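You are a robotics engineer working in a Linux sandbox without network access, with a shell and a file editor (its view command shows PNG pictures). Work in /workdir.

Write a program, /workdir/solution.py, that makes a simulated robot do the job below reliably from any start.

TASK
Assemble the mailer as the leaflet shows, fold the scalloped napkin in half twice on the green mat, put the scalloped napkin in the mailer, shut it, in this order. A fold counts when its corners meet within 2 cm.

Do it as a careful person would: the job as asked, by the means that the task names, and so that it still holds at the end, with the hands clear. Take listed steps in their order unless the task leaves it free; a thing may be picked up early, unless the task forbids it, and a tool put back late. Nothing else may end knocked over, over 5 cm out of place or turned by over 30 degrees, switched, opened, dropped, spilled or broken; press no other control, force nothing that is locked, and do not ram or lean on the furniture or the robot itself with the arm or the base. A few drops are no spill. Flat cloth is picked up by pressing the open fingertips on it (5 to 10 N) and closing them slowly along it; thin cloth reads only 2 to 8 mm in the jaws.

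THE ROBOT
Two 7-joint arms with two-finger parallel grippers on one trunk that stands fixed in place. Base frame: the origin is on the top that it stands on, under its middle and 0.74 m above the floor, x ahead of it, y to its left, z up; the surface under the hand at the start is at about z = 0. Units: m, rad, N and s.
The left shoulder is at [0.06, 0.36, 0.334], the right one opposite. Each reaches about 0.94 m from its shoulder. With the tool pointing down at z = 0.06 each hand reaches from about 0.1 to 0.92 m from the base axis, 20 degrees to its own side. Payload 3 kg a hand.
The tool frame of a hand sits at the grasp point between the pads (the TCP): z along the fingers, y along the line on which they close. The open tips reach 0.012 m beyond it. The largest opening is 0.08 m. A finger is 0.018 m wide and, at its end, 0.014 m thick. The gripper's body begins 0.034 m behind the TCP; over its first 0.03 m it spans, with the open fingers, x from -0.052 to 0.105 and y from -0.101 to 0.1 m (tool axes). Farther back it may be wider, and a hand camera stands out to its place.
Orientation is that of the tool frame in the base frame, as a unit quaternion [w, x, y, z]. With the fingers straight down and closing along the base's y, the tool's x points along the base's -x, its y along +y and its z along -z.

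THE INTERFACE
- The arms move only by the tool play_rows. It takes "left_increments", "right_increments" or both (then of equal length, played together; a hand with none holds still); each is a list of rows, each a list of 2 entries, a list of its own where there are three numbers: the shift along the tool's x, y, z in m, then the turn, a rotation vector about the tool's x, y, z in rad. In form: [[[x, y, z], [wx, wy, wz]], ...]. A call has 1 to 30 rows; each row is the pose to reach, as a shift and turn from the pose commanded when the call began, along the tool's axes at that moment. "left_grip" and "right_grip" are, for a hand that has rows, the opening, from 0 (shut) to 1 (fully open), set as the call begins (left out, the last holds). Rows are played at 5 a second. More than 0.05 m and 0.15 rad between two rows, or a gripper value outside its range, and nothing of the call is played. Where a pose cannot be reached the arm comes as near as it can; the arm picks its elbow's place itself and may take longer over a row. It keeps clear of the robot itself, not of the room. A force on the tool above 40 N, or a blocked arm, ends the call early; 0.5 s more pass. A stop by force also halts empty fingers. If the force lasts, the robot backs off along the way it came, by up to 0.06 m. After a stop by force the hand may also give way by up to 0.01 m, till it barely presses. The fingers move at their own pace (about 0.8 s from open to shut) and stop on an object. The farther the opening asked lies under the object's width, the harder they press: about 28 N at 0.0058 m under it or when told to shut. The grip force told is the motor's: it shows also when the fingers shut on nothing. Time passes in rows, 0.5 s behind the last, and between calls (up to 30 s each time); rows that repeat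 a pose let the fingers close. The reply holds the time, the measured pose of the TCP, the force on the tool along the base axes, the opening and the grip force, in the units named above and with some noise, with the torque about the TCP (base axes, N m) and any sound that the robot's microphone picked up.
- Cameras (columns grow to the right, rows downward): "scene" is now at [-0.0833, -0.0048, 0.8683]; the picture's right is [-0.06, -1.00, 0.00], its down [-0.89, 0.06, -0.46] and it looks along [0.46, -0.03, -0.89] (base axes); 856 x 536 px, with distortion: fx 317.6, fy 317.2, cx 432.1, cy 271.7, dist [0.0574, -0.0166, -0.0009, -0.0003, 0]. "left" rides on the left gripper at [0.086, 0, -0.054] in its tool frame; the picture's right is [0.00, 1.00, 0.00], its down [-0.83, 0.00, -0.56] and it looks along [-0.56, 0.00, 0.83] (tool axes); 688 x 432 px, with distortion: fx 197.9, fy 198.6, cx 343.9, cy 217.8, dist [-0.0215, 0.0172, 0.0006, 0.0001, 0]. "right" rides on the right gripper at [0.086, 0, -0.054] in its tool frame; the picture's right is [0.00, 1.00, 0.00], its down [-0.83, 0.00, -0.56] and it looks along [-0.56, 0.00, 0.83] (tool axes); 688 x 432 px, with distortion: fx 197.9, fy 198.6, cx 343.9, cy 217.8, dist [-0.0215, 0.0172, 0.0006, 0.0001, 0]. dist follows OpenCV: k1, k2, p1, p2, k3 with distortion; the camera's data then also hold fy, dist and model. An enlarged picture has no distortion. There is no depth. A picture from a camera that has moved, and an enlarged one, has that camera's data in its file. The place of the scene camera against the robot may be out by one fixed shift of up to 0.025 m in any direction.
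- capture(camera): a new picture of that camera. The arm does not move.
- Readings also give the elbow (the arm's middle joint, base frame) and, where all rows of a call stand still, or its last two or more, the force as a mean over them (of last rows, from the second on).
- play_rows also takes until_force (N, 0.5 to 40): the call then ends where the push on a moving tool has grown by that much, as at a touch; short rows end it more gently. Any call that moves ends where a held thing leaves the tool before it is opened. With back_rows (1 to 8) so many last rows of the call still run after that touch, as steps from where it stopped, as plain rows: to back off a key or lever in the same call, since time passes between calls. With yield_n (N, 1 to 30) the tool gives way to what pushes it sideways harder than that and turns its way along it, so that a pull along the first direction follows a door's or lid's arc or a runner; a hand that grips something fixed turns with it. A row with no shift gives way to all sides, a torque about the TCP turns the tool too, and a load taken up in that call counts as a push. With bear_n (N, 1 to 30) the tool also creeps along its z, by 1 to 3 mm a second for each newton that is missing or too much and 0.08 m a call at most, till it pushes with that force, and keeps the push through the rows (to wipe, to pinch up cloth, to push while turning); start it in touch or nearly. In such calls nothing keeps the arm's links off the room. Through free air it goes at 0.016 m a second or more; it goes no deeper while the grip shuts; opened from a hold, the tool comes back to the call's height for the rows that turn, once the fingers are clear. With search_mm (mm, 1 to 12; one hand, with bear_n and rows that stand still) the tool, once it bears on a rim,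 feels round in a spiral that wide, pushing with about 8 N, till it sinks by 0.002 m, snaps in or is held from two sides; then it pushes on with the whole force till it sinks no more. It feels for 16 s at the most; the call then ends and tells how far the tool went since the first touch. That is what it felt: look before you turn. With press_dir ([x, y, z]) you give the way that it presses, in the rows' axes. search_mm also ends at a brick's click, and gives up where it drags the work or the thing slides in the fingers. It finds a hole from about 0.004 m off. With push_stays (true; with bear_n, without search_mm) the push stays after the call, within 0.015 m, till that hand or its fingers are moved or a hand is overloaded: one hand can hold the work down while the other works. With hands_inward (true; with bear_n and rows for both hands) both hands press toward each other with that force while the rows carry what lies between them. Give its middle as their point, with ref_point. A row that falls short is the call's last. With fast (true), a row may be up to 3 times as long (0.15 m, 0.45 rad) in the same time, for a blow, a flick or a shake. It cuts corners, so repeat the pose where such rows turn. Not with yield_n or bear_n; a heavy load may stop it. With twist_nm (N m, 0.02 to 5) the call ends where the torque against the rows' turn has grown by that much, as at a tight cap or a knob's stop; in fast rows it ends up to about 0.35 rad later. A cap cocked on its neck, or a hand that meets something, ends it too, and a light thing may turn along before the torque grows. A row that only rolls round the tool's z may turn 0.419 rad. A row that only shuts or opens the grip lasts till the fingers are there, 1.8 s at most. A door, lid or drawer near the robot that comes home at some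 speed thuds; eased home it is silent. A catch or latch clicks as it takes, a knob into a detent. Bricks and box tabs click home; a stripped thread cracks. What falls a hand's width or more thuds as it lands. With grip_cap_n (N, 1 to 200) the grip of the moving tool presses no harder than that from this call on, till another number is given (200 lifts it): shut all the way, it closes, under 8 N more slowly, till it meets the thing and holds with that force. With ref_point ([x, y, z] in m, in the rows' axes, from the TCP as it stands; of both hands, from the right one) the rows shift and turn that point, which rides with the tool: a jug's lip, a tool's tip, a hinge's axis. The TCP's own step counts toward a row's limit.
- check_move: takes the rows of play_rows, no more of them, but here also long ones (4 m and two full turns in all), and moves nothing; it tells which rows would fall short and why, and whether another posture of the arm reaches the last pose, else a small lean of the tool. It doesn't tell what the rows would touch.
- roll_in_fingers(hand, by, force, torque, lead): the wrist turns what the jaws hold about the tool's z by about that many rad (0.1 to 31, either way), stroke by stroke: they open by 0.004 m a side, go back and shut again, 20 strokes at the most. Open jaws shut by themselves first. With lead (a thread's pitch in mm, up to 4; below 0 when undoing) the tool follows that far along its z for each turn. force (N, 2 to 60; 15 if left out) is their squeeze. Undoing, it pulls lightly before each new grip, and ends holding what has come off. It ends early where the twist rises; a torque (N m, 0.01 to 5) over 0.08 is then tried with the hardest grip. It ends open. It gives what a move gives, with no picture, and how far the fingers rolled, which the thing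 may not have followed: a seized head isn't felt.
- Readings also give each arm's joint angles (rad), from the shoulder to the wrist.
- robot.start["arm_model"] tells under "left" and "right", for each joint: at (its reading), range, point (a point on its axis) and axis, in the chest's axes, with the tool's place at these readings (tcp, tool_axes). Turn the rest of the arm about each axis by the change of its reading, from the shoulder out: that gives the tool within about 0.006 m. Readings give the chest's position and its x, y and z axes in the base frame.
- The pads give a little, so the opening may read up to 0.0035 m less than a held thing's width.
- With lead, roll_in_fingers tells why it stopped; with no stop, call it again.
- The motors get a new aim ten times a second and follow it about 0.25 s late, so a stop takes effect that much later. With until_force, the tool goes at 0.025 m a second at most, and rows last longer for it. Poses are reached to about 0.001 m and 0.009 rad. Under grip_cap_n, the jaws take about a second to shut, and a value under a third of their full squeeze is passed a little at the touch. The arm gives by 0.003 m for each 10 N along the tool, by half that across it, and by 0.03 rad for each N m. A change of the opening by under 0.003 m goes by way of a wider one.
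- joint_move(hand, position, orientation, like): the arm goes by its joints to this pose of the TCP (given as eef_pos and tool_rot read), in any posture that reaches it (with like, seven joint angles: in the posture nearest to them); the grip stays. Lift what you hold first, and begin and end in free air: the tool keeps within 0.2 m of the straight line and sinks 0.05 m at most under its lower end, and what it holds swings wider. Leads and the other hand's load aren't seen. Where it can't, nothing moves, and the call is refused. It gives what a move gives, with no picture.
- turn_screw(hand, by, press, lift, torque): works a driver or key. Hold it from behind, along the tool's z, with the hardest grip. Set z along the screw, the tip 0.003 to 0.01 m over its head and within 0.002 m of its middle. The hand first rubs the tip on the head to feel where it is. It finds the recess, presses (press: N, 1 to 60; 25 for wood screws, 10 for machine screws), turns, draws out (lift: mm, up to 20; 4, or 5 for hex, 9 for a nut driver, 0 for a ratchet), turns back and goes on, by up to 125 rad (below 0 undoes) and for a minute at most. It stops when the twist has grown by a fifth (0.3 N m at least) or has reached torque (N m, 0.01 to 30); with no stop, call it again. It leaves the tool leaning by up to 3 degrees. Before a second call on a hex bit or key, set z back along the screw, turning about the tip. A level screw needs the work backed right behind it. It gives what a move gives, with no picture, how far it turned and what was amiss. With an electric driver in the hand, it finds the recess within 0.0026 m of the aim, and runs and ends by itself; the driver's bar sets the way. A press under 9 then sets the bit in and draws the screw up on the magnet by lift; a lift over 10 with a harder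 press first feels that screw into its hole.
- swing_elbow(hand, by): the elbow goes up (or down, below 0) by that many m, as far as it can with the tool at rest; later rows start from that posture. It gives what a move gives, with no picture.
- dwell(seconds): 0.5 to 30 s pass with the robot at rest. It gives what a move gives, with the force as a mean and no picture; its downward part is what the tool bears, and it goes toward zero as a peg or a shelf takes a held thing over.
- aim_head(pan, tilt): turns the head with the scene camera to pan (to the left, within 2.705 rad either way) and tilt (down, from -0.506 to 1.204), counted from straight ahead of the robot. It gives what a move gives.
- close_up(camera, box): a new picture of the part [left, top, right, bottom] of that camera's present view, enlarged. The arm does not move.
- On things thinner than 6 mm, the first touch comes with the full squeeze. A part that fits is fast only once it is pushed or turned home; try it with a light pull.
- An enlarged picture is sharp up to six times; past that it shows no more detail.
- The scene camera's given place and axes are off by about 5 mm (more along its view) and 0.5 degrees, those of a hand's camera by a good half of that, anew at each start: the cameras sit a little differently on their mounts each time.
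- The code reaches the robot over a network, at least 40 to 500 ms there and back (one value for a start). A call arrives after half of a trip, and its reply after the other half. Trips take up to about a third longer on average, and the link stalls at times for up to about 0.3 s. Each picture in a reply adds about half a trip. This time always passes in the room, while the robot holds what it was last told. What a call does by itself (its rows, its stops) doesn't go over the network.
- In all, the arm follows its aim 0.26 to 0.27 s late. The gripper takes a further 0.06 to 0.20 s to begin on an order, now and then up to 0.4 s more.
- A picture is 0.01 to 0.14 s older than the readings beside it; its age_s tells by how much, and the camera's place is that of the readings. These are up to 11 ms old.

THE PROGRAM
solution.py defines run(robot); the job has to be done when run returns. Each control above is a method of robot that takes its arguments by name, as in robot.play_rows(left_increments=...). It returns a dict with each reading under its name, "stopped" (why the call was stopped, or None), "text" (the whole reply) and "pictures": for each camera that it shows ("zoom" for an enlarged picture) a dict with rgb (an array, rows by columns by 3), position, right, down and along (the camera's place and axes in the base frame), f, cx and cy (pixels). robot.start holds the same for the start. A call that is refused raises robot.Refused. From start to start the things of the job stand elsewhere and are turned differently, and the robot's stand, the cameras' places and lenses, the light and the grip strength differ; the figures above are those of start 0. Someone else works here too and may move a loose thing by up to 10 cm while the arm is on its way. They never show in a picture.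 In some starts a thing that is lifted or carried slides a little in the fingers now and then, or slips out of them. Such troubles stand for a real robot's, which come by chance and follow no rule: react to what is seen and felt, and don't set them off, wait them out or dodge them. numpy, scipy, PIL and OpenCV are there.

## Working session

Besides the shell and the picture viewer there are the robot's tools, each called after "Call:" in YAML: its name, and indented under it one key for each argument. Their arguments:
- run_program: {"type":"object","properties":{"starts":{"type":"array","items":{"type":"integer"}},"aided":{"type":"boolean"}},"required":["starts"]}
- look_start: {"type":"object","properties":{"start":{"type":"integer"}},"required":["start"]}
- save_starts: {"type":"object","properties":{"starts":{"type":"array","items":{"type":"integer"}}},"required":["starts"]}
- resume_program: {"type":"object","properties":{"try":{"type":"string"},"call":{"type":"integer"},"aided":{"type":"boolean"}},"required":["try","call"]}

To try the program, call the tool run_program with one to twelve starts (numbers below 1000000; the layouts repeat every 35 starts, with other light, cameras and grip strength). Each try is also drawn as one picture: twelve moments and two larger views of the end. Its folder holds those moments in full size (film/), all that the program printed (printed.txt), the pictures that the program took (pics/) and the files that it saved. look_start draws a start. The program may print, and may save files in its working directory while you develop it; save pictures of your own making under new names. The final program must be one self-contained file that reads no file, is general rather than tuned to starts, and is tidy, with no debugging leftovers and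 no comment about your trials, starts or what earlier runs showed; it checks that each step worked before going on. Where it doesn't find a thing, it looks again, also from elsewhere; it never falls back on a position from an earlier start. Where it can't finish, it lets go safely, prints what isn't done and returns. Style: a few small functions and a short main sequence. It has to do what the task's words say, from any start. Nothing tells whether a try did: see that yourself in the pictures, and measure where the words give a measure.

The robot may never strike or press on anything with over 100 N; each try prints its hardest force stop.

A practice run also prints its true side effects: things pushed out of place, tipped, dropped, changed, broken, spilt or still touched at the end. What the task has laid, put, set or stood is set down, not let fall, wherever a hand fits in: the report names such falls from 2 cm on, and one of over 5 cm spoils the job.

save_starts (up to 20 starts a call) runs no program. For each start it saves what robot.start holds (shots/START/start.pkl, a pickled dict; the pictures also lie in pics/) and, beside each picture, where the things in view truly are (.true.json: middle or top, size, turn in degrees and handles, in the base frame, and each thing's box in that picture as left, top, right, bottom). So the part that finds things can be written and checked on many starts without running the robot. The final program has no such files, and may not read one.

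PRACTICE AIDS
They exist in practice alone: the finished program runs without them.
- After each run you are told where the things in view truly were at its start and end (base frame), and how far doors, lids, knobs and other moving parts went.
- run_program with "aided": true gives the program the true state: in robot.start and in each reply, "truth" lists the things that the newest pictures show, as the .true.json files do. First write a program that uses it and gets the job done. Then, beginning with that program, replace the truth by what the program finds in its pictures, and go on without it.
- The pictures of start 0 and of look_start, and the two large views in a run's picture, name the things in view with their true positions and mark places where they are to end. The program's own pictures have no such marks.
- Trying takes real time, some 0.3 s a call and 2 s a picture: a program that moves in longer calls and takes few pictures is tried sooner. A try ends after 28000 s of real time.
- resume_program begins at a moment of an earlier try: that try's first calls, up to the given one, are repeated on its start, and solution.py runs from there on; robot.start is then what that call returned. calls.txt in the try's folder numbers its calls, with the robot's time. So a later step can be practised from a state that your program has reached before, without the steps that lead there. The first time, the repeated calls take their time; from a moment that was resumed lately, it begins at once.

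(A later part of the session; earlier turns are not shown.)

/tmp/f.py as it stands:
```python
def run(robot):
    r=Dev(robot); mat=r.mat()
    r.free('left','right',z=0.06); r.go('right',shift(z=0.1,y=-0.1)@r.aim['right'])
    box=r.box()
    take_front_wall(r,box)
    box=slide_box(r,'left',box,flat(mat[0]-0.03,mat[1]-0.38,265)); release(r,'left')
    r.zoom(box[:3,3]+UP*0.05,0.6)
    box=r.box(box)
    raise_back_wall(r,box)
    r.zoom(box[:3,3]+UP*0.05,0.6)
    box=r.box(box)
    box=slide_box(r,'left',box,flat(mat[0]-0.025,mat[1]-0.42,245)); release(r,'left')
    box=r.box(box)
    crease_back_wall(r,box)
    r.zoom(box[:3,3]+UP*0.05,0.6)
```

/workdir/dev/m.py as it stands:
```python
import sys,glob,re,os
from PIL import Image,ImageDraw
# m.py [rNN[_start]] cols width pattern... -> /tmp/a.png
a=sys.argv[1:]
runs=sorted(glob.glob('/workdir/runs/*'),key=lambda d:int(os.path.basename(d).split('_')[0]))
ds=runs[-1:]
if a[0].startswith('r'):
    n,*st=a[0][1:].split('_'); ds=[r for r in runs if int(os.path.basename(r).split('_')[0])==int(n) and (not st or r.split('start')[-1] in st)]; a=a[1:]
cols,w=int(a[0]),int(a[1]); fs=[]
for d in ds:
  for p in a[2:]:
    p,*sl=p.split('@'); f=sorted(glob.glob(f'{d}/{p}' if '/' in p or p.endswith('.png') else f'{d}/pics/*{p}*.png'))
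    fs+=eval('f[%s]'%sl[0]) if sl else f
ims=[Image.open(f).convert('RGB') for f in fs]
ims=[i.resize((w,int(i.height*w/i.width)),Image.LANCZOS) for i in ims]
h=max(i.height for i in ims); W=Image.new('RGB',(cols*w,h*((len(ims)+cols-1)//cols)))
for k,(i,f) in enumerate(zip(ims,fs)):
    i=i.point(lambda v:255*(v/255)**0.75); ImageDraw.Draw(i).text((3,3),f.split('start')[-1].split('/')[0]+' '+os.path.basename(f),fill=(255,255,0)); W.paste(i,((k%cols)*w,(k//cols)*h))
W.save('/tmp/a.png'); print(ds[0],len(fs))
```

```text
variant ('D', 36, 14, 44, 9, 0, 40, 14)
r0/9 w36.0|r3/-0 w1.6|l0/2 w35.3|l3/1 w2.1|
w 0.0021 0.0016
fold1 [[66,130,4],[87,-113,4],[116,-101,6],[67,138,4]] span 252
r0/7 w43.9|r3/1 w2.6|
fold2 [[97,-102,10],[87,-123,4],[117,-112,6],[101,-113,6]] span 32
r1/5 w40.6|r3/2 w2.5|
laid [[106,-75,9],[94,-102,4],[126,-94,6],[102,-101,5]] span 33

start 9: the program ran to its end; ended at 107 s after 59 calls; force stops 2, the hardest at 40 N; side effects: none; picture: runs/061_start9/film.png
truly, at the start (base frame, m): mailer middle [0.337, -0.364, 0.002], turned 120.0 degrees; scalloped napkin middle [0.316, 0.129, 0.003], its own corners [[0.187, 0.251, 0.004], [0.193, 0.006, 0.004], [0.44, 0.011, 0.004], [0.434, 0.255, 0.004]], 100% lying open; green mat top [0.32, 0.13, 0.003], turned -90.0 degrees; mailer inside top [0.333, -0.366, 0.003], turned 120.0 degrees; mailer leaflet middle [0.588, 0.126, 0.133], turned -91.0 degrees; mailer left inner wall middle [0.424, -0.518, 0.002], turned to 0.0 degrees (shut 90.0, open 0.0); mailer left wall top middle [0.411, -0.495, 0.002], turned to 0.0 degrees (shut 90.0, open 0.0); mailer left outer wall middle [0.397, -0.471, 0.002], turned to 0.0 degrees (shut 90.0, open 0.0); mailer left front ear middle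 [0.498, -0.427, 0.002], turned to -0.0 degrees (shut 90.0, open 0.0); mailer left back ear middle [0.308, -0.534, 0.002], turned to 0.0 degrees (shut 90.0, open 0.0); mailer front wall middle [0.433, -0.31, 0.002], turned to 0.0 degrees (shut 90.0, open 0.0); mailer back wall middle [0.24, -0.419, 0.002], turned to -0.0 degrees (shut 90.0, open 0.0); mailer right outer wall middle [0.276, -0.258, 0.002], turned to 0.0 degrees (shut 90.0, open 0.0); mailer lid middle [0.146, -0.472, 0.002], turned to 0.0 degrees (shut 90.0, open 0.0); mailer right front ear middle [0.366, -0.194, 0.002], turned to -0.0 degrees (shut 90.0, open 0.0); mailer right wall top middle [0.263, -0.234, 0.002], turned to 0.0 degrees (shut 90.0, open 0.0)
truly, at the end (base frame, m): mailer middle [0.33, -0.353, 0.002], turned 123.0 degrees; scalloped napkin middle [0.36, 0.072, 0.009], its own corners [[0.414, 0.031, 0.013], [0.397, 0.031, 0.004], [0.411, 0.012, 0.004], [0.415, 0.02, 0.017]], 27% lying open; green mat top [0.32, 0.13, 0.003], turned -90.0 degrees; mailer inside top [0.326, -0.355, 0.003], turned 123.0 degrees; round seal middle [0.387, 0.425, 0.05], turned -90.0 degrees; mailer right front ear middle [0.349, -0.182, 0.002], turned to 0.0 degrees (shut 90.0, open 0.0); mailer front wall middle [0.422, -0.294, 0.002], turned to 0.0 degrees (shut 90.0, open 0.0); seal block middle [0.415, 0.425, 0.025], turned -90.0 degrees; mailer right outer wall middle [0.263, -0.25, 0.002], turned to 0.1 degrees (shut 90.0, open 0.0); mailer right wall top middle [0.249, -0.227, 0.002], turned to -0.0 degrees (shut 90.0, open 0.0); mailer right inner wall middle [0.234, -0.205, 0.002], turned to -0.0 degrees (shut 90.0, open 0.0); teal hemmed napkin middle [0.244, 0.436, 0.002], its own corners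 [[0.179, 0.493, 0.001], [0.178, 0.488, 0.002], [0.183, 0.489, 0.003], [0.184, 0.491, 0.003]], 27% lying open; purple hemmed napkin middle [0.404, 0.581, 0.002], its own corners [[0.341, 0.641, 0.001], [0.34, 0.635, 0.002], [0.345, 0.636, 0.003], [0.345, 0.638, 0.003]], 27% lying open; green hemmed napkin middle [0.239, 0.596, 0.002], its own corners [[0.181, 0.66, 0.001], [0.179, 0.654, 0.002], [0.184, 0.655, 0.003], [0.185, 0.657, 0.003]], 27% lying open; mailer left front ear middle [0.494, -0.407, 0.002], turned to 0.0 degrees (shut 90.0, open 0.0); mailer right back ear middle [0.165, -0.3, 0.002], turned to 0.0 degrees (shut 90.0, open 0.0)
truly, parts that move: mailer left inner wall turns from 90 (shut) to 0 (open) degrees: 0 at the start, 0 to 0 on the way, -0 at the end; mailer left wall top turns from 90 (shut) to 0 (open) degrees: 0 at the start, 0 to 0 on the way, -0 at the end; mailer left outer wall turns from 90 (shut) to 0 (open) degrees: 0 at the start, 0 to 0 on the way, 0 at the end; mailer left front ear turns from 90 (shut) to 0 (open) degrees: -0 at the start, -0 to -0 on the way, 0 at the end; mailer left back ear turns from 90 (shut) to 0 (open) degrees: 0 at the start, 0 to 0 on the way, 0 at the end; mailer front wall turns from 90 (shut) to 0 (open) degrees: 0 at the start, 0 to 0 on the way, 0 at the end; mailer back wall turns from 90 (shut) to 0 (open) degrees: -0 at the start, -0.1 to -0 on the way, -0 at the end; mailer right outer wall turns from 90 (shut) to 0 (open) degrees: 0 at the start, 0 to 0.1 on the way, 0.1 at the end
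DRAG 1 0 -0.11 0.08 4 F [-0.5 -0.4  4.8] drag a move was stopped: stopped in row 3 (right hand): the force on the tool passed its limit at 40 N (the readings are from after the stop); the commanded pose is now the measured one
variant ('D', 30, 14, 44, 9, 0, 44, 20)
r0/11 w29.9|r3/0 w2.1|l-0/4 w30.3|l3/0 w6.1|
w 0.0061 0.0021
fold1 [[85,130,4],[97,-115,4],[98,-120,5],[93,125,4]] span 250
r0/7 w44.6|r3/2 w6.3|
fold2 [[92,-121,8],[97,-127,4],[100,-134,5],[98,-124,8]] span 16
r1/7 w44.2|r3/3 w2.6|
laid [[94,-99,13],[77,-99,4],[91,-118,4],[95,-110,17]] span 25

start 27: the program ran to its end; ended at 110 s after 59 calls; force stops 3, the hardest at 40 N; side effects: none; picture: runs/061_start27/film.png
truly, at the start (base frame, m): mailer middle [0.336, -0.11, 0.002], turned 179.0 degrees; scalloped napkin middle [0.366, 0.229, 0.003], its own corners [[0.238, 0.35, 0.004], [0.243, 0.106, 0.004], [0.49, 0.11, 0.004], [0.484, 0.355, 0.004]], 100% lying open; green mat top [0.37, 0.23, 0.003], turned -90.0 degrees; mailer inside top [0.336, -0.114, 0.003], turned 179.0 degrees; mailer left inner wall middle [0.513, -0.113, 0.002], turned to 0.0 degrees (shut 90.0, open 0.0); mailer leaflet middle [0.64, 0.265, 0.133], turned -89.0 degrees; mailer left wall top middle [0.486, -0.113, 0.002], turned to 0.0 degrees (shut 90.0, open 0.0); mailer left back ear middle [0.468, -0.222, 0.002], turned to 0.0 degrees (shut 90.0, open 0.0); mailer left outer wall middle [0.458, -0.112, 0.002], turned to 0.0 degrees (shut 90.0, open 0.0); round seal middle [0.437, 0.525, 0.05], turned -90.0 degrees; seal block middle [0.465, 0.525, 0.025], turned -90.0 degrees; mailer left front ear middle [0.472, -0.003, 0.002], turned to -0.0 degrees (shut 90.0, open 0.0); mailer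 left lid wing middle [0.436, -0.337, 0.002], turned to 0.0 degrees (shut 90.0, open 0.0); mailer back wall middle [0.334, -0.221, 0.002], turned to -0.0 degrees (shut 90.0, open 0.0); mailer lid middle [0.332, -0.33, 0.002], turned to 0.0 degrees (shut 90.0, open 0.0); mailer front wall middle [0.338, 0.0, 0.002], turned to 0.0 degrees (shut 90.0, open 0.0)
truly, at the end (base frame, m): mailer middle [0.332, -0.114, 0.002], turned -180.0 degrees; scalloped napkin middle [0.407, 0.168, 0.009], its own corners [[0.464, 0.112, 0.014], [0.463, 0.126, 0.004], [0.474, 0.12, 0.007], [0.459, 0.105, 0.016]], 25% lying open; green mat top [0.37, 0.23, 0.003], turned -90.0 degrees; mailer inside top [0.332, -0.118, 0.003], turned -180.0 degrees; mailer left outer wall middle [0.455, -0.114, 0.002], turned to 0.0 degrees (shut 90.0, open 0.0); mailer left wall top middle [0.482, -0.113, 0.002], turned to -0.0 degrees (shut 90.0, open 0.0); mailer left front ear middle [0.466, -0.004, 0.002], turned to 0.0 degrees (shut 90.0, open 0.0); round seal middle [0.437, 0.525, 0.05], turned -90.0 degrees; mailer left inner wall middle [0.509, -0.113, 0.002], turned to -0.0 degrees (shut 90.0, open 0.0); mailer front wall middle [0.332, -0.003, 0.002], turned to 0.0 degrees (shut 90.0, open 0.0); seal block middle [0.465, 0.525, 0.025], turned -90.0 degrees; mailer left back ear middle [0.466, -0.223, 0.002], turned to 0.0 degrees (shut 90.0, open 0.0); teal hemmed napkin middle [0.295, 0.535, 0.002], its own corners [[0.229, 0.593, 0.001], [0.228, 0.588, 0.002], [0.233, 0.588, 0.003], [0.234, 0.591, 0.003]], 27% lying open; mailer back wall middle [0.332, -0.224, 0.002], turned to 0.0 degrees (shut 90.0, open 0.0); mailer right outer wall middle [0.21, -0.114, 0.002], turned to 0.0 degrees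 (shut 90.0, open 0.0); purple hemmed napkin middle [0.455, 0.68, 0.002], its own corners [[0.391, 0.741, 0.001], [0.39, 0.735, 0.002], [0.395, 0.736, 0.003], [0.396, 0.738, 0.003]], 27% lying open
truly, parts that move: mailer left inner wall turns from 90 (shut) to 0 (open) degrees: 0 at the start, 0 to 0 on the way, -0 at the end; mailer left wall top turns from 90 (shut) to 0 (open) degrees: 0 at the start, 0 to 0 on the way, -0 at the end; mailer left back ear turns from 90 (shut) to 0 (open) degrees: 0 at the start, 0 to 0 on the way, 0 at the end; mailer left outer wall turns from 90 (shut) to 0 (open) degrees: 0 at the start, 0 to 0 on the way, 0 at the end; mailer left front ear turns from 90 (shut) to 0 (open) degrees: -0 at the start, -0 to -0 on the way, 0 at the end; mailer left lid wing turns from 90 (shut) to 0 (open) degrees: 0 at the start, 0 to 0 on the way, 0 at the end; mailer back wall turns from 90 (shut) to 0 (open) degrees: -0 at the start, -0 to -0 on the way, 0 at the end; mailer lid turns from 90 (shut) to 0 (open) degrees: 0 at the start, 0 to 0 on the way, 0 at the end
DRAG 1 0 0 0.08 4 F [-0.1 -1.1  6.2] drag a move was stopped: stopped in row 4 (right hand): the force on the tool passed its limit at 40 N (the readings are from after the stop); the commanded pose is now the measured one
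variant ('Q', 26, 14, 44, 10, 0, 50, 20)
r-0/6 w26.2|r3/-0 w1.6|STOP  row 4  l8/-0 w1.4|
w 0.0014 0.0016
fold1 [[96,119,4],[93,-126,4],[87,-130,5],[96,114,5]] span 249
r0/6 w44.2|r3/1 w5.5|
fold2 [[84,-142,11],[94,-132,4],[93,-136,5],[81,-151,13]] span 25
r1/6 w50.6|r3/4 w2.5|
laid [[94,-118,14],[93,-104,4],[104,-110,7],[89,-125,16]] span 25

start 8: the program crashed; ended at 23 s after 16 calls; force stops 2, the hardest at 40 N; side effects: none; picture: runs/061_start8/film.png
truly, at the start (base frame, m): mailer middle [0.394, -0.209, 0.002], turned 87.0 degrees; scalloped napkin middle [0.366, 0.229, 0.003], its own corners [[0.237, 0.351, 0.004], [0.243, 0.106, 0.004], [0.49, 0.111, 0.004], [0.484, 0.355, 0.004]], 100% lying open; green mat top [0.37, 0.23, 0.003], turned -90.0 degrees; mailer inside top [0.39, -0.209, 0.003], turned 87.0 degrees; mailer leaflet middle [0.631, 0.242, 0.133], turned -88.0 degrees; mailer front wall middle [0.505, -0.215, 0.002], turned to 0.0 degrees (shut 90.0, open 0.0); mailer left front ear middle [0.497, -0.349, 0.002], turned to -0.0 degrees (shut 90.0, open 0.0); mailer left outer wall middle [0.388, -0.331, 0.002], turned to 0.0 degrees (shut 90.0, open 0.0); mailer right front ear middle [0.511, -0.081, 0.002], turned to -0.0 degrees (shut 90.0, open 0.0); mailer left wall top middle [0.387, -0.359, 0.002], turned to 0.0 degrees (shut 90.0, open 0.0); mailer left inner wall middle [0.385, -0.386, 0.002], turned to 0.0 degrees (shut 90.0, open 0.0); mailer right outer wall middle [0.401, -0.087, 0.002], turned to 0.0 degrees (shut 90.0, open 0.0); mailer right wall top middle [0.402, -0.059, 0.002], turned to 0.0 degrees (shut 90.0, open 0.0); mailer back wall middle [0.284, -0.203, 0.002], turned to -0.0 degrees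 (shut 90.0, open 0.0); mailer right inner wall middle [0.404, -0.033, 0.002], turned to 0.0 degrees (shut 90.0, open 0.0); round seal middle [0.437, 0.525, 0.05], turned -90.0 degrees
truly, at the end (base frame, m): mailer middle [0.39, -0.204, 0.002], turned 90.0 degrees; scalloped napkin middle [0.366, 0.229, 0.003], its own corners [[0.237, 0.351, 0.004], [0.243, 0.106, 0.004], [0.49, 0.111, 0.004], [0.484, 0.355, 0.004]], 100% lying open; green mat top [0.37, 0.23, 0.003], turned -90.0 degrees; mailer inside top [0.386, -0.204, 0.003], turned 90.0 degrees; mailer right outer wall middle [0.39, -0.081, 0.002], turned to -0.0 degrees (shut 90.0, open 0.0); mailer right wall top middle [0.39, -0.054, 0.002], turned to 0.3 degrees (shut 90.0, open 0.0); mailer right inner wall middle [0.389, -0.027, 0.002], turned to -0.0 degrees (shut 90.0, open 0.0); mailer left outer wall middle [0.391, -0.326, 0.002], turned to -0.0 degrees (shut 90.0, open 0.0); mailer left wall top middle [0.391, -0.354, 0.002], turned to 1.2 degrees (shut 90.0, open 0.0); mailer left inner wall middle [0.391, -0.381, 0.002], turned to -0.0 degrees (shut 90.0, open 0.0); mailer right front ear middle [0.499, -0.07, 0.002], turned to 0.0 degrees (shut 90.0, open 0.0); mailer right back ear middle [0.28, -0.07, 0.002], turned to 0.0 degrees (shut 90.0, open 0.0); mailer left front ear middle [0.5, -0.337, 0.002], turned to 0.1 degrees (shut 90.0, open 0.0); mailer left back ear middle [0.281, -0.338, 0.002], turned to 0.1 degrees (shut 90.0, open 0.0); mailer front wall middle [0.5, -0.203, 0.002], turned to 0.0 degrees (shut 90.0, open 0.0); mailer back wall middle [0.28, -0.204, 0.002], turned to 0.0 degrees (shut 90.0, open 0.0)
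truly, parts that move: mailer front wall turns from 90 (shut) to 0 (open) degrees: 0 at the start, 0 to 0 on the way, 0 at the end; mailer left front ear turns from 90 (shut) to 0 (open) degrees: -0 at the start, -0 to 0.1 on the way, 0.1 at the end; mailer left outer wall turns from 90 (shut) to 0 (open) degrees: 0 at the start, 0 to 0 on the way, -0 at the end; mailer right front ear turns from 90 (shut) to 0 (open) degrees: -0 at the start, -0 to -0 on the way, 0 at the end; mailer left wall top turns from 90 (shut) to 0 (open) degrees: 0 at the start, 0 to 1.2 on the way, 1.2 at the end; mailer left inner wall turns from 90 (shut) to 0 (open) degrees: 0 at the start, 0 to 0 on the way, -0 at the end; mailer right outer wall turns from 90 (shut) to 0 (open) degrees: 0 at the start, 0 to 0 on the way, -0 at the end; mailer right wall top turns from 90 (shut) to 0 (open) degrees: 0 at the start, 0 to 0.3 on the way, 0.3 at the end
DRAG 2 0.125 0 0 6 F [-3.1  0.4  8.3] drag a move was stopped: stopped in row 4 (right hand): the force on the tool passed its limit at 40 N (the readings are from after the stop); the commanded pose is now the measured one
variant ('Q', 36, 14, 44, 9, 0, 40, 14)
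Traceback (most recent call last):
  File "solution.py", line 965, in g
    try: f(robot)
         ~^^^^^^^
  File "solution.py", line 1032, in run
    pinch(r,spots,w1/1000,{'left':mode+'QQQ','right':'CCAQ'}); L=.105
    ~~~~~^^^^^^^^^^^^^^^^^^^^^^^^^^^^^^^^^^^^^^^^^^^^^^^^^^^^
  File "solution.py", line 970, in pinch
    for hand,pose in spots.items(): travel(rig,hand,shift(z=.02)@pose,opening)
                                    ~~~~~~^^^^^^^^^^^^^^^^^^^^^^^^^^^^^^^^^^^^
  File "solution.py", line 959, in travel
    _travel(rig,hand,goal,grip)
    ~~~~~~~^^^^^^^^^^^^^^^^^^^^
  File "solution.py", line 425, in travel
    rig.swing_to(hand, pose, q)
    ~~~~~~~~~~~~^^^^^^^^^^^^^^^
  File "solution.py", line 169, in swing_to
    stopped = self.call('joint_move', hand=hand, position=pose[:3, 3].tolist(), orientation=turn.tolist(),
              ~~~~~~~~~^^^^^^^^^^^^^^^^^^^^^^^^^^^^^^^^^^^^^^^^^^^^^^^^^^^^^^^^^^^^^^^^^^^^^^^^^^^^^^^^^^^
  File "solution.py", line 883, in call
    s.n+=1; r=Rig.call(s,name,**k); s.note(r)
              ~~~~~~~~^^^^^^^^^^^^
  File "solution.py", line 100, in call
    reply = getattr(self.robot, control)(**arguments)
Refused: it found no way there; nothing moved

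start 12: the program ran to its end; ended at 135 s after 64 calls; force stops 5, the hardest at 40 N; side effects: none; picture: runs/061_start12/film.png
truly, at the start (base frame, m): mailer middle [0.408, -0.252, 0.002], turned 174.0 degrees; scalloped napkin middle [0.366, 0.179, 0.003], its own corners [[0.237, 0.301, 0.004], [0.243, 0.056, 0.004], [0.49, 0.061, 0.004], [0.484, 0.305, 0.004]], 100% lying open; green mat top [0.37, 0.18, 0.003], turned -90.0 degrees; mailer inside top [0.408, -0.256, 0.003], turned 174.0 degrees; mailer leaflet middle [0.639, 0.206, 0.133], turned -88.0 degrees; mailer left outer wall middle [0.53, -0.265, 0.002], turned to 0.0 degrees (shut 90.0, open 0.0); mailer back wall middle [0.396, -0.362, 0.002], turned to -0.0 degrees (shut 90.0, open 0.0); mailer left wall top middle [0.557, -0.269, 0.002], turned to 0.0 degrees (shut 90.0, open 0.0); mailer front wall middle [0.421, -0.142, 0.002], turned to 0.0 degrees (shut 90.0, open 0.0); mailer left back ear middle [0.529, -0.375, 0.002], turned to 0.0 degrees (shut 90.0, open 0.0); mailer left inner wall middle [0.584, -0.271, 0.002], turned to 0.0 degrees (shut 90.0, open 0.0); mailer left front ear middle [0.553, -0.158, 0.002], turned to -0.0 degrees (shut 90.0, open 0.0); mailer right outer wall middle [0.287, -0.238, 0.002], turned to 0.0 degrees (shut 90.0, open 0.0); mailer right wall top middle [0.259, -0.235, 0.002], turned to 0.0 degrees (shut 90.0, open 0.0); mailer right back ear middle [0.263, -0.346, 0.002], turned to 0.0 degrees (shut 90.0, open 0.0); mailer right front ear middle [0.287, -0.128, 0.002], turned to -0.0 degrees (shut 90.0, open 0.0)
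truly, at the end (base frame, m): mailer middle [0.412, -0.249, 0.002], turned 177.0 degrees; scalloped napkin middle [0.399, 0.119, 0.008], its own corners [[0.476, 0.07, 0.009], [0.445, 0.081, 0.004], [0.456, 0.07, 0.012], [0.444, 0.046, 0.013]], 25% lying open; green mat top [0.37, 0.18, 0.003], turned -90.0 degrees; mailer inside top [0.411, -0.253, 0.003], turned 177.0 degrees; mailer front wall middle [0.418, -0.139, 0.002], turned to 0.0 degrees (shut 90.0, open 0.0); round seal middle [0.437, 0.475, 0.05], turned -90.0 degrees; mailer left front ear middle [0.552, -0.148, 0.002], turned to 0.0 degrees (shut 90.0, open 0.0); mailer right front ear middle [0.284, -0.132, 0.002], turned to 0.0 degrees (shut 90.0, open 0.0); seal block middle [0.465, 0.475, 0.025], turned -90.0 degrees; teal hemmed napkin middle [0.294, 0.486, 0.002], its own corners [[0.229, 0.543, 0.001], [0.228, 0.538, 0.002], [0.233, 0.539, 0.003], [0.234, 0.541, 0.003]], 27% lying open; mailer left outer wall middle [0.534, -0.257, 0.002], turned to 0.0 degrees (shut 90.0, open 0.0); mailer right outer wall middle [0.289, -0.242, 0.002], turned to 0.0 degrees (shut 90.0, open 0.0); mailer left wall top middle [0.561, -0.258, 0.002], turned to -0.0 degrees (shut 90.0, open 0.0); mailer right wall top middle [0.262, -0.241, 0.002], turned to -0.0 degrees (shut 90.0, open 0.0); purple hemmed napkin middle [0.454, 0.631, 0.002], its own corners [[0.391, 0.691, 0.001], [0.39, 0.685, 0.002], [0.395, 0.686, 0.003], [0.395, 0.688, 0.003]], 27% lying open; green hemmed napkin middle [0.289, 0.646, 0.002], its own corners [[0.231, 0.71, 0.001], [0.229, 0.704, 0.002], [0.234, 0.705, 0.003], [0.235, 0.707, 0.003]], 27% lying open
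truly, parts that move: mailer left outer wall turns from 90 (shut) to 0 (open) degrees: 0 at the start, 0 to 0 on the way, 0 at the end; mailer back wall turns from 90 (shut) to 0 (open) degrees: -0 at the start, -0 to -0 on the way, -0 at the end; mailer left wall top turns from 90 (shut) to 0 (open) degrees: 0 at the start, 0 to 0 on the way, -0 at the end; mailer front wall turns from 90 (shut) to 0 (open) degrees: 0 at the start, 0 to 0 on the way, 0 at the end; mailer left back ear turns from 90 (shut) to 0 (open) degrees: 0 at the start, 0 to 0.1 on the way, 0.1 at the end; mailer left inner wall turns from 90 (shut) to 0 (open) degrees: 0 at the start, 0 to 0 on the way, -0 at the end; mailer left front ear turns from 90 (shut) to 0 (open) degrees: -0 at the start, -0 to -0 on the way, 0 at the end; mailer right outer wall turns from 90 (shut) to 0 (open) degrees: 0 at the start, 0 to 0 on the way, 0 at the end
DRAG 1 0 0.22 0.08 6 F [-0.9  0.4  6.6] drag a move was stopped: stopped in row 6 (right hand): the force on the tool passed its limit at 40 N (the readings are from after the stop); the commanded pose is now the measured one
variant ('Q', 40, 14, 44, 9, 0, 40, 14)
r0/8 w40.0|r3/3 w2.4|STOP  row 4  l8/1 w0.0|STOP  row 2  l8/-0 w0.0|STOP  row 2  l8/-1 w1.6|
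w 0.0016 0.0024
fold1 [[100,113,4],[80,-131,4],[85,-120,5],[76,124,4]] span 255
r0/5 w44.5|r3/3 w2.8|
fold2 [[94,-137,15],[83,-136,4],[87,-128,5],[69,-154,8]] span 32
r1/4 w39.6|r3/3 w5.9|
laid [[106,-110,9],[75,-99,4],[86,-110,12],[74,-134,13]] span 40

start 34: the program crashed; ended at 23 s after 16 calls; force stops 2, the hardest at 40 N; side effects: none; picture: runs/061_start34/film.png
truly, at the start (base frame, m): mailer middle [0.459, -0.265, 0.002], turned 118.0 degrees; scalloped napkin middle [0.316, 0.129, 0.003], its own corners [[0.188, 0.25, 0.004], [0.193, 0.006, 0.004], [0.44, 0.01, 0.004], [0.434, 0.255, 0.004]], 100% lying open; green mat top [0.32, 0.13, 0.003], turned -90.0 degrees; mailer inside top [0.456, -0.267, 0.003], turned 118.0 degrees; mailer leaflet middle [0.583, 0.15, 0.133], turned -87.0 degrees; mailer left wall top middle [0.531, -0.397, 0.002], turned to 0.0 degrees (shut 90.0, open 0.0); mailer left inner wall middle [0.543, -0.421, 0.002], turned to 0.0 degrees (shut 90.0, open 0.0); mailer left outer wall middle [0.518, -0.373, 0.002], turned to 0.0 degrees (shut 90.0, open 0.0); mailer left back ear middle [0.427, -0.435, 0.002], turned to 0.0 degrees (shut 90.0, open 0.0); mailer left front ear middle [0.619, -0.331, 0.002], turned to -0.0 degrees (shut 90.0, open 0.0); mailer back wall middle [0.362, -0.318, 0.002], turned to -0.0 degrees (shut 90.0, open 0.0); mailer front wall middle [0.556, -0.213, 0.002], turned to 0.0 degrees (shut 90.0, open 0.0); mailer left lid wing middle [0.311, -0.464, 0.002], turned to 0.0 degrees (shut 90.0, open 0.0); round seal middle [0.387, 0.425, 0.05], turned -90.0 degrees; mailer right front ear middle [0.492, -0.095, 0.002], turned to -0.0 degrees (shut 90.0, open 0.0); seal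 block middle [0.415, 0.425, 0.025], turned -90.0 degrees
truly, at the end (base frame, m): mailer middle [0.455, -0.265, 0.002], turned 122.0 degrees; scalloped napkin middle [0.316, 0.129, 0.003], its own corners [[0.188, 0.25, 0.004], [0.193, 0.006, 0.004], [0.44, 0.01, 0.004], [0.434, 0.255, 0.004]], 100% lying open; green mat top [0.32, 0.13, 0.003], turned -90.0 degrees; mailer inside top [0.452, -0.267, 0.003], turned 122.0 degrees; mailer right wall top middle [0.376, -0.137, 0.002], turned to -0.1 degrees (shut 90.0, open 0.0); mailer right inner wall middle [0.362, -0.115, 0.002], turned to 0.1 degrees (shut 90.0, open 0.0); mailer right outer wall middle [0.391, -0.161, 0.002], turned to 0.0 degrees (shut 90.0, open 0.0); mailer left wall top middle [0.534, -0.392, 0.002], turned to -0.1 degrees (shut 90.0, open 0.0); mailer left inner wall middle [0.548, -0.415, 0.002], turned to 0.1 degrees (shut 90.0, open 0.0); mailer left outer wall middle [0.52, -0.369, 0.002], turned to -0.0 degrees (shut 90.0, open 0.0); mailer right front ear middle [0.478, -0.094, 0.002], turned to 0.0 degrees (shut 90.0, open 0.0); mailer right back ear middle [0.292, -0.209, 0.002], turned to 0.0 degrees (shut 90.0, open 0.0); mailer left front ear middle [0.619, -0.321, 0.002], turned to 0.0 degrees (shut 90.0, open 0.0); mailer left back ear middle [0.433, -0.436, 0.002], turned to 0.0 degrees (shut 90.0, open 0.0); mailer front wall middle [0.549, -0.207, 0.002], turned to 0.0 degrees (shut 90.0, open 0.0); mailer back wall middle [0.361, -0.323, 0.002], turned to -0.0 degrees (shut 90.0, open 0.0)
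truly, parts that move: mailer left wall top turns from 90 (shut) to 0 (open) degrees: 0 at the start, -0.1 to 0 on the way, -0.1 at the end; mailer left inner wall turns from 90 (shut) to 0 (open) degrees: 0 at the start, 0 to 0.1 on the way, 0.1 at the end; mailer left outer wall turns from 90 (shut) to 0 (open) degrees: 0 at the start, 0 to 0 on the way, -0 at the end; mailer left back ear turns from 90 (shut) to 0 (open) degrees: 0 at the start, 0 to 0 on the way, 0 at the end; mailer left front ear turns from 90 (shut) to 0 (open) degrees: -0 at the start, -0 to -0 on the way, 0 at the end; mailer back wall turns from 90 (shut) to 0 (open) degrees: -0 at the start, -0 to -0 on the way, -0 at the end; mailer front wall turns from 90 (shut) to 0 (open) degrees: 0 at the start, 0 to 0 on the way, 0 at the end; mailer left lid wing turns from 90 (shut) to 0 (open) degrees: 0 at the start, 0 to 0 on the way, 0 at the end
DRAG 2 0.16 0 0 6 F [-2.9  0.5  7.6] drag a move was stopped: stopped in row 3 (right hand): the force on the tool passed its limit at 40 N (the readings are from after the stop); the commanded pose is now the measured one
variant ('D', 36, 14, 44, 9, 0, 40, 14)
Traceback (most recent call last):
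  File "solution.py", line 965, in g
    try: f(robot)
         ~^^^^^^^
  File "solution.py", line 1032, in run
    pinch(r,spots,w1/1000,{'left':mode+'QQQ','right':'CCAQ'}); L=.105
    ~~~~~^^^^^^^^^^^^^^^^^^^^^^^^^^^^^^^^^^^^^^^^^^^^^^^^^^^^
  File "solution.py", line 970, in pinch
    for hand,pose in spots.items(): travel(rig,hand,shift(z=.02)@pose,opening)
                                    ~~~~~~^^^^^^^^^^^^^^^^^^^^^^^^^^^^^^^^^^^^
  File "solution.py", line 959, in travel
    _travel(rig,hand,goal,grip)
    ~~~~~~~^^^^^^^^^^^^^^^^^^^^
  File "solution.py", line 425, in travel
    rig.swing_to(hand, pose, q)
    ~~~~~~~~~~~~^^^^^^^^^^^^^^^
  File "solution.py", line 169, in swing_to
    stopped = self.call('joint_move', hand=hand, position=pose[:3, 3].tolist(), orientation=turn.tolist(),
              ~~~~~~~~~^^^^^^^^^^^^^^^^^^^^^^^^^^^^^^^^^^^^^^^^^^^^^^^^^^^^^^^^^^^^^^^^^^^^^^^^^^^^^^^^^^^
  File "solution.py", line 883, in call
    s.n+=1; r=Rig.call(s,name,**k); s.note(r)
              ~~~~~~~~^^^^^^^^^^^^
  File "solution.py", line 100, in call
    reply = getattr(self.robot, control)(**arguments)
Refused: it found no way there; nothing moved
```

```bash
cd /workdir
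for f in n3 n4 n5 n6 n7; do echo "== $f"; sed -n '/^def run/,$p' dev/$f.py | cut -c1-260 | tail -22; done | head -c 9000; for d in runs/05[3-7]*; do echo $d $(grep -h -E 'variant|fold2' $d/printed.txt | cut -c1-150 | tr '\n' ' '); done
```

```text
== n3
def run(robot):
    r=Dev(robot); r.verbose=True; r.setup()
    key=int(round(heading(r.box[:,0])%360))
    V=VAR.get(key,VAR[174]); print('variant',V)
    C=np.array(r.T['scalloped napkin']['own_corners'])
    get=lambda sx,sy:C[np.argmax((C-C.mean(0))@[sx,sy,0])]
    travel(r,'left',tool((.36,r.mat[1]+.36,.25),150))
    A=(get(-1,1)+get(-1,-1))/2+[.045,0,0]
    touch(r,'right',tool(A,180),.08,5); r.go('right',shift(-.04,0,0)@r.aim['right'],speed=.04,rest=1); let_up(r,'right')
    C=nap(r,'drag') if not globals().get('MOCK') else C+[-.04,0,0]
    A,B=(get(1,1)+get(-1,1))/2,(get(1,-1)+get(-1,-1))/2
    near,far=get(-1,-1),get(1,-1)
    fold(r,A,B,180,*V)
    nap(r,'fold1')
    A,B=far+[0,.06,0],near+[0,.06,0]
    fold(r,A,B,270,V[0]+.005,V[1]+.002,V[2]*.9,0,.03,9,.005)
    nap(r,'fold2')
VAR={174:(.035,.005,.06,20,0),133:(.035,.005,.09,0,.04),161:(.03,.003,.12,20,.03),200:(.045,.005,.04,10,.04)}
== n4
    C=np.array(r.T['scalloped napkin']['own_corners'])
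    get=lambda sx,sy:C[np.argmax((C-C.mean(0))@[sx,sy,0])]
    mid=C.mean(0); mid[2]=.004; far=(get(1,1)+get(1,-1))/2-mid; far[2]=0; far/=np.linalg.norm(far); left=np.cross(UP,far); a=heading(far)
    drape(r,{'left':tool(mid+off*left,a+90,nod=nod,point=(.0085*np.sign(nod),0,0)),'right':tool(mid-off*left,a-90,nod=nod,point=(.0085*np.sign(nod),0,0))},far,w1,n1,look=True)
    C=nap(r,'fold1')
    if M: C=np.array([mid+.11*far+s*.122*left for s in(1,1,-1,-1)])
    s=(C-mid)@left; Lc,Rc=C[s>0].mean(0)-.06*far,C[s<0].mean(0)-.06*far
    if style=='flip': flip(r,Lc,Rc,180+a,w2,.007,.06)
    else:
        m=(Lc+Rc)/2; m[2]=.005; drape(r,{'right':tool(m,180+a)},-left,w2,9,look=True)
    C=nap(r,'fold2')
    if M: C=np.array([Rc+.06*far]*4)
    m=C.mean(0)-.06*far+.06*left; m[2]=.008
    m+=pick*left
    pinch(r,{'right':tool(m,180+a)},w3,10); print('width',r.width('right'))
    r.go('right',shift(z=.15)@r.aim['right'],speed=.1,rest=2); r.snap('left'); nap(r,'up',False)
    d=np.sign(pick)*left; L=.06+abs(pick)-w3/2
    r.go('right',*[tool(m+.04*left-d*L*(1-sin(u))+UP*((L-.003)*cos(u)+.003),180+a) for u in range(0,91,15)],speed=.06,rest=1)
    r.set_grip('right',max(w3,.03),rest=3); let_up(r,'right')
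    nap(r,'laid')
VAR={174:0,133:(15,4,.085,.025,'ridge',.03,0,.05),114:(0,5,.105,.03,'ridge',.04,0,.08),161:(10,5,.09,.03,'ridge',.05,.04,.04),200:(15,5,.085,.02,'ridge',.025,.05,.04),
     273:(0,4,.10,.025,'flip',.04,0,.035)}
== n5
def run(robot):
    r=Dev(robot); r.verbose=None; r.setup(); r.show=lambda *a:None
    key=int(round(heading(r.box[:,0])%360)); h='right'
    travel(r,'left',tool((.4,r.mat[1]+.33,.3),150))
    if key==133:
        for w in (.03,.05,.08): probe(r,h,(-.004,-.09),270,w,'line')
        for w in (.03,.05): probe(r,h,(.04,-.05),270,w,'off')
        probe(r,h,(0,-.143),270,.03,'mat',.003)
        for w in (.03,.05): probe(r,h,(.04,-.05),180,w,'off')
    elif key==273:
        for w in (.08,.06,.04,.02,.012): probe(r,h,(-.004,-.09),270,w,'line')
        for y in (-.1,-.11,-.12): probe(r,h,(-.004,y),270,.03,'line')
    else:
        for w in (.08,.06,.04,.02): probe(r,h,(.09,0),180,w,'line')
        for x in (.10,.11,.116): probe(r,h,(x,0),180,.03,'line')
        probe(r,h,(0,0),180,.03,'centre')
    let_up(r,h)
== n6
    nod,off,w1,quick,w2,c2,lean,iron,w3,c3=V=VAR.get(key); print('variant',V)
    C=np.array(r.T['scalloped napkin']['own_corners'])
    get=lambda sx,sy:C[np.argmax((C-C.mean(0))@[sx,sy,0])]
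    mid=C.mean(0); mid[2]=.004; far=(get(1,1)+get(1,-1))/2-mid; far[2]=0; far/=np.linalg.norm(far); left=np.cross(UP,far); a=heading(far)
    spots={'left':tool(mid+off*left,a+90,nod=nod,point=(.0085*np.sign(nod),0,0)),'right':tool(mid-off*left,a-90,nod=nod,point=(.0085*np.sign(nod),0,0))}
    pinch(r,spots,w1,4,quick); L=.105
    r.move({h:[shift(*(a*far+z*UP))@p for a,z in[(0,.03),(.3*L,.8*L),(L+.01,L+.03)]] for h,p in spots.items()},speed=.1,rest=4)
    lay(r,spots,far,L)
    C=nap(r,'fold1')
    if M: C=np.array([mid+.11*far+s*.122*left for s in(1,1,-1,-1)])
    s=(C-mid)@left; Lc,Rc=C[s>0].mean(0)-.055*far,C[s<0].mean(0)-.055*far
    flip(r,Lc,Rc,180+a,w2,c2,lean,iron)
    C=nap(r,'fold2')
    if M: C=np.array([Rc+.06*far]*4)
    m=C[C[:,2].argmin()]-.055*far+(.117-c3)*left; m[2]=.004
    P={'right':tool(m,180+a)}
    pinch(r,P,w3,8)
    r.go('right',shift(*(.15*UP-.1*left))@r.aim['right'],speed=.1,rest=2); r.snap('left'); nap(r,'up',False)
    lay(r,{'right':shift(z=.003)@P['right']},-left,.095)
    nap(r,'laid')
VAR={133:(25,.085,.025,None,.03,.005,0,.007,.05,.005),114:(0,.105,.04,.0015,.03,.003,25,.007,.06,.005),161:(15,.085,.03,.0005,.04,.005,25,.006,.04,.005),
     200:(15,.085,.04,.0015,.03,.0,15,.008,.06,.0),273:(20,.085,.03,.0005,.035,.005,0,.006,.07,.005)}
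== n7
    key=min(VAR,key=lambda k:abs(k-heading(r.box[:,0])%360))
    w2,c2,tilt,lean=V=VAR[key]; print('variant',V)
    C=np.array(r.T['scalloped napkin']['own_corners'])
    get=lambda sx,sy:C[np.argmax((C-C.mean(0))@[sx,sy,0])]
    mid=C.mean(0); mid[2]=.004; far=(get(1,1)+get(1,-1))/2-mid; far[2]=0; far/=np.linalg.norm(far); left=np.cross(UP,far); a=heading(far)
    spots={'left':tool(mid+.085*left,a+90,nod=15,point=(.0085,0,0)),'right':tool(mid-.085*left,a-90,nod=15,point=(.0085,0,0))}
    pinch(r,spots,.035); L=.105
    r.move({h:[shift(*(a*far+z*UP))@p for a,z in[(0,.03),(.3*L,.8*L),(L+.01,L+.03)]] for h,p in spots.items()},speed=.1,rest=4)
    lay(r,spots,far,L)
    C=nap(r,'fold1')
    if M: C=np.array([mid+.11*far+s*.122*left for s in(1,1,-1,-1)])
    s=(C-mid)@left; Lc,Rc=C[s>0].mean(0)-.055*far,C[s<0].mean(0)-.055*far
    B,d=flip(r,Lc,Rc,180+a,w2/1000,c2/1000,tilt,lean)
    C=nap(r,'fold2')
    if M: C=np.array([Rc+.06*far]*4)
    m=C[C[:,2].argmin()]-.055*far+(.117-.005)*left; m[2]=.004
    P={'right':tool(m,180+a)}
    pinch(r,P,.05,.002)
    r.go('right',shift(*(.15*UP-.1*left))@r.aim['right'],speed=.1,rest=2)
    lay(r,{'right':shift(z=.003)@P['right']},-left,.095)
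    nap(r,'laid')
VAR={133:(30,2,3,20),114:(30,2,6,20),70:(24,4,4,0),82:(20,8,0,0),204:(36,2,3,30),181:(30,5,3,30),120:(50,7,0,30),174:(40,7,2,0),250:(20,8,3,20),273:(30,8,0,30),161:(24,7,0,20),200:(16,10,0,20)}
runs/053_start0 variant (0.1, 0.03, 'ridge', 0.04, 0, 0.08)
runs/053_start12 variant (0.085, 0.035, 'flip', 0.04, 0, 0.05)
runs/053_start21 variant (0.07, 0.04, 'ridge', 0.06, 0.045, 0.04)
runs/053_start22 variant (0.085, 0.035, 'ridge', 0.03, 0.055, 0.04)
runs/053_start25 variant (0.085, 0.025, 'flip', 0.03, -0.045, 0.04)
runs/053_start4 variant (0.085, 0.045, 'flip', 0.05, -0.055, 0.05)
runs/054_start0 variant (0, 7, 0.1, 0.035, 'flip', 0.04, 0, 0.05)
runs/054_start1 variant (0, 5, 0.105, 0.03, 'ridge', 0.04, 0, 0.08)
runs/054_start20 variant (0, 5, 0.1, 0.035, 'ridge', 0.03, 0.055, 0.04)
runs/054_start21 variant (6, 5, 0.095, 0.04, 'ridge', 0.06, 0.045, 0.04)
runs/054_start25 variant (15, 3, 0.085, 0.025, 'flip', 0.03, -0.045, 0.04) fold2 [[95, -110, 21], [93, -109, 4], [94, -108, 5], [90, -119, 16]] 0.25 0.022
runs/055_start0 variant (15, 4, 0.085, 0.025, 'ridge', 0.03, 0, 0.05)
runs/055_start1 variant (0, 5, 0.105, 0.03, 'ridge', 0.04, 0, 0.08)
runs/055_start20 variant (0, 4, 0.1, 0.025, 'flip', 0.04, 0, 0.035)
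runs/055_start21 variant (10, 5, 0.09, 0.03, 'ridge', 0.05, 0.04, 0.04)
runs/055_start25 variant (15, 5, 0.085, 0.02, 'ridge', 0.025, 0.05, 0.04) fold2 [[60, -26, 4], [57, -122, 4], [125, -82, 4], [92, -98, 5]] 0.32 0.042
runs/056_start0
runs/056_start20
runs/056_start21
runs/057_start0 variant (25, 0.085, 0.025, None, 0.03, 0.005, 0, 0.007, 0.05, 0.005) fold2 [[-18, -47, 4], [105, -94, 4], [106, -104, 4], [115, 95, 4]] 0.38 0.043
runs/057_start1 variant (0, 0.105, 0.04, 0.0015, 0.03, 0.003, 25, 0.007, 0.06, 0.005) fold2 [[138, 16, 4], [94, -102, 4], [97, -100, 4], [89, -104, 6]] 0.33 0.03
runs/057_start20 variant (20, 0.085, 0.03, 0.0005, 0.035, 0.005, 0, 0.006, 0.07, 0.005) fold2 [[92, -148, 17], [95, -121, 4], [95, -122, 5], [89, -154, 8]] 0.28 0.021
runs/057_start21 variant (15, 0.085, 0.03, 0.0005, 0.04, 0.005, 25, 0.006, 0.04, 0.005) fold2 [[139, 12, 5], [95, -114, 4], [103, -103, 4], [80, -129, 24]] 0.34 0.028
runs/057_start25 variant (15, 0.085, 0.04, 0.0015, 0.03, 0.0, 15, 0.008, 0.06, 0.0) fold2 [[152, -32, 5], [93, -111, 4], [96, -110, 5], [88, -140, 4]] 0.34 0.029
```

```bash
cd /workdir; python3 dev/m.py r61_1_9_27_0 3 520 zoom
```

```text
/workdir/runs/061_start0 12
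```

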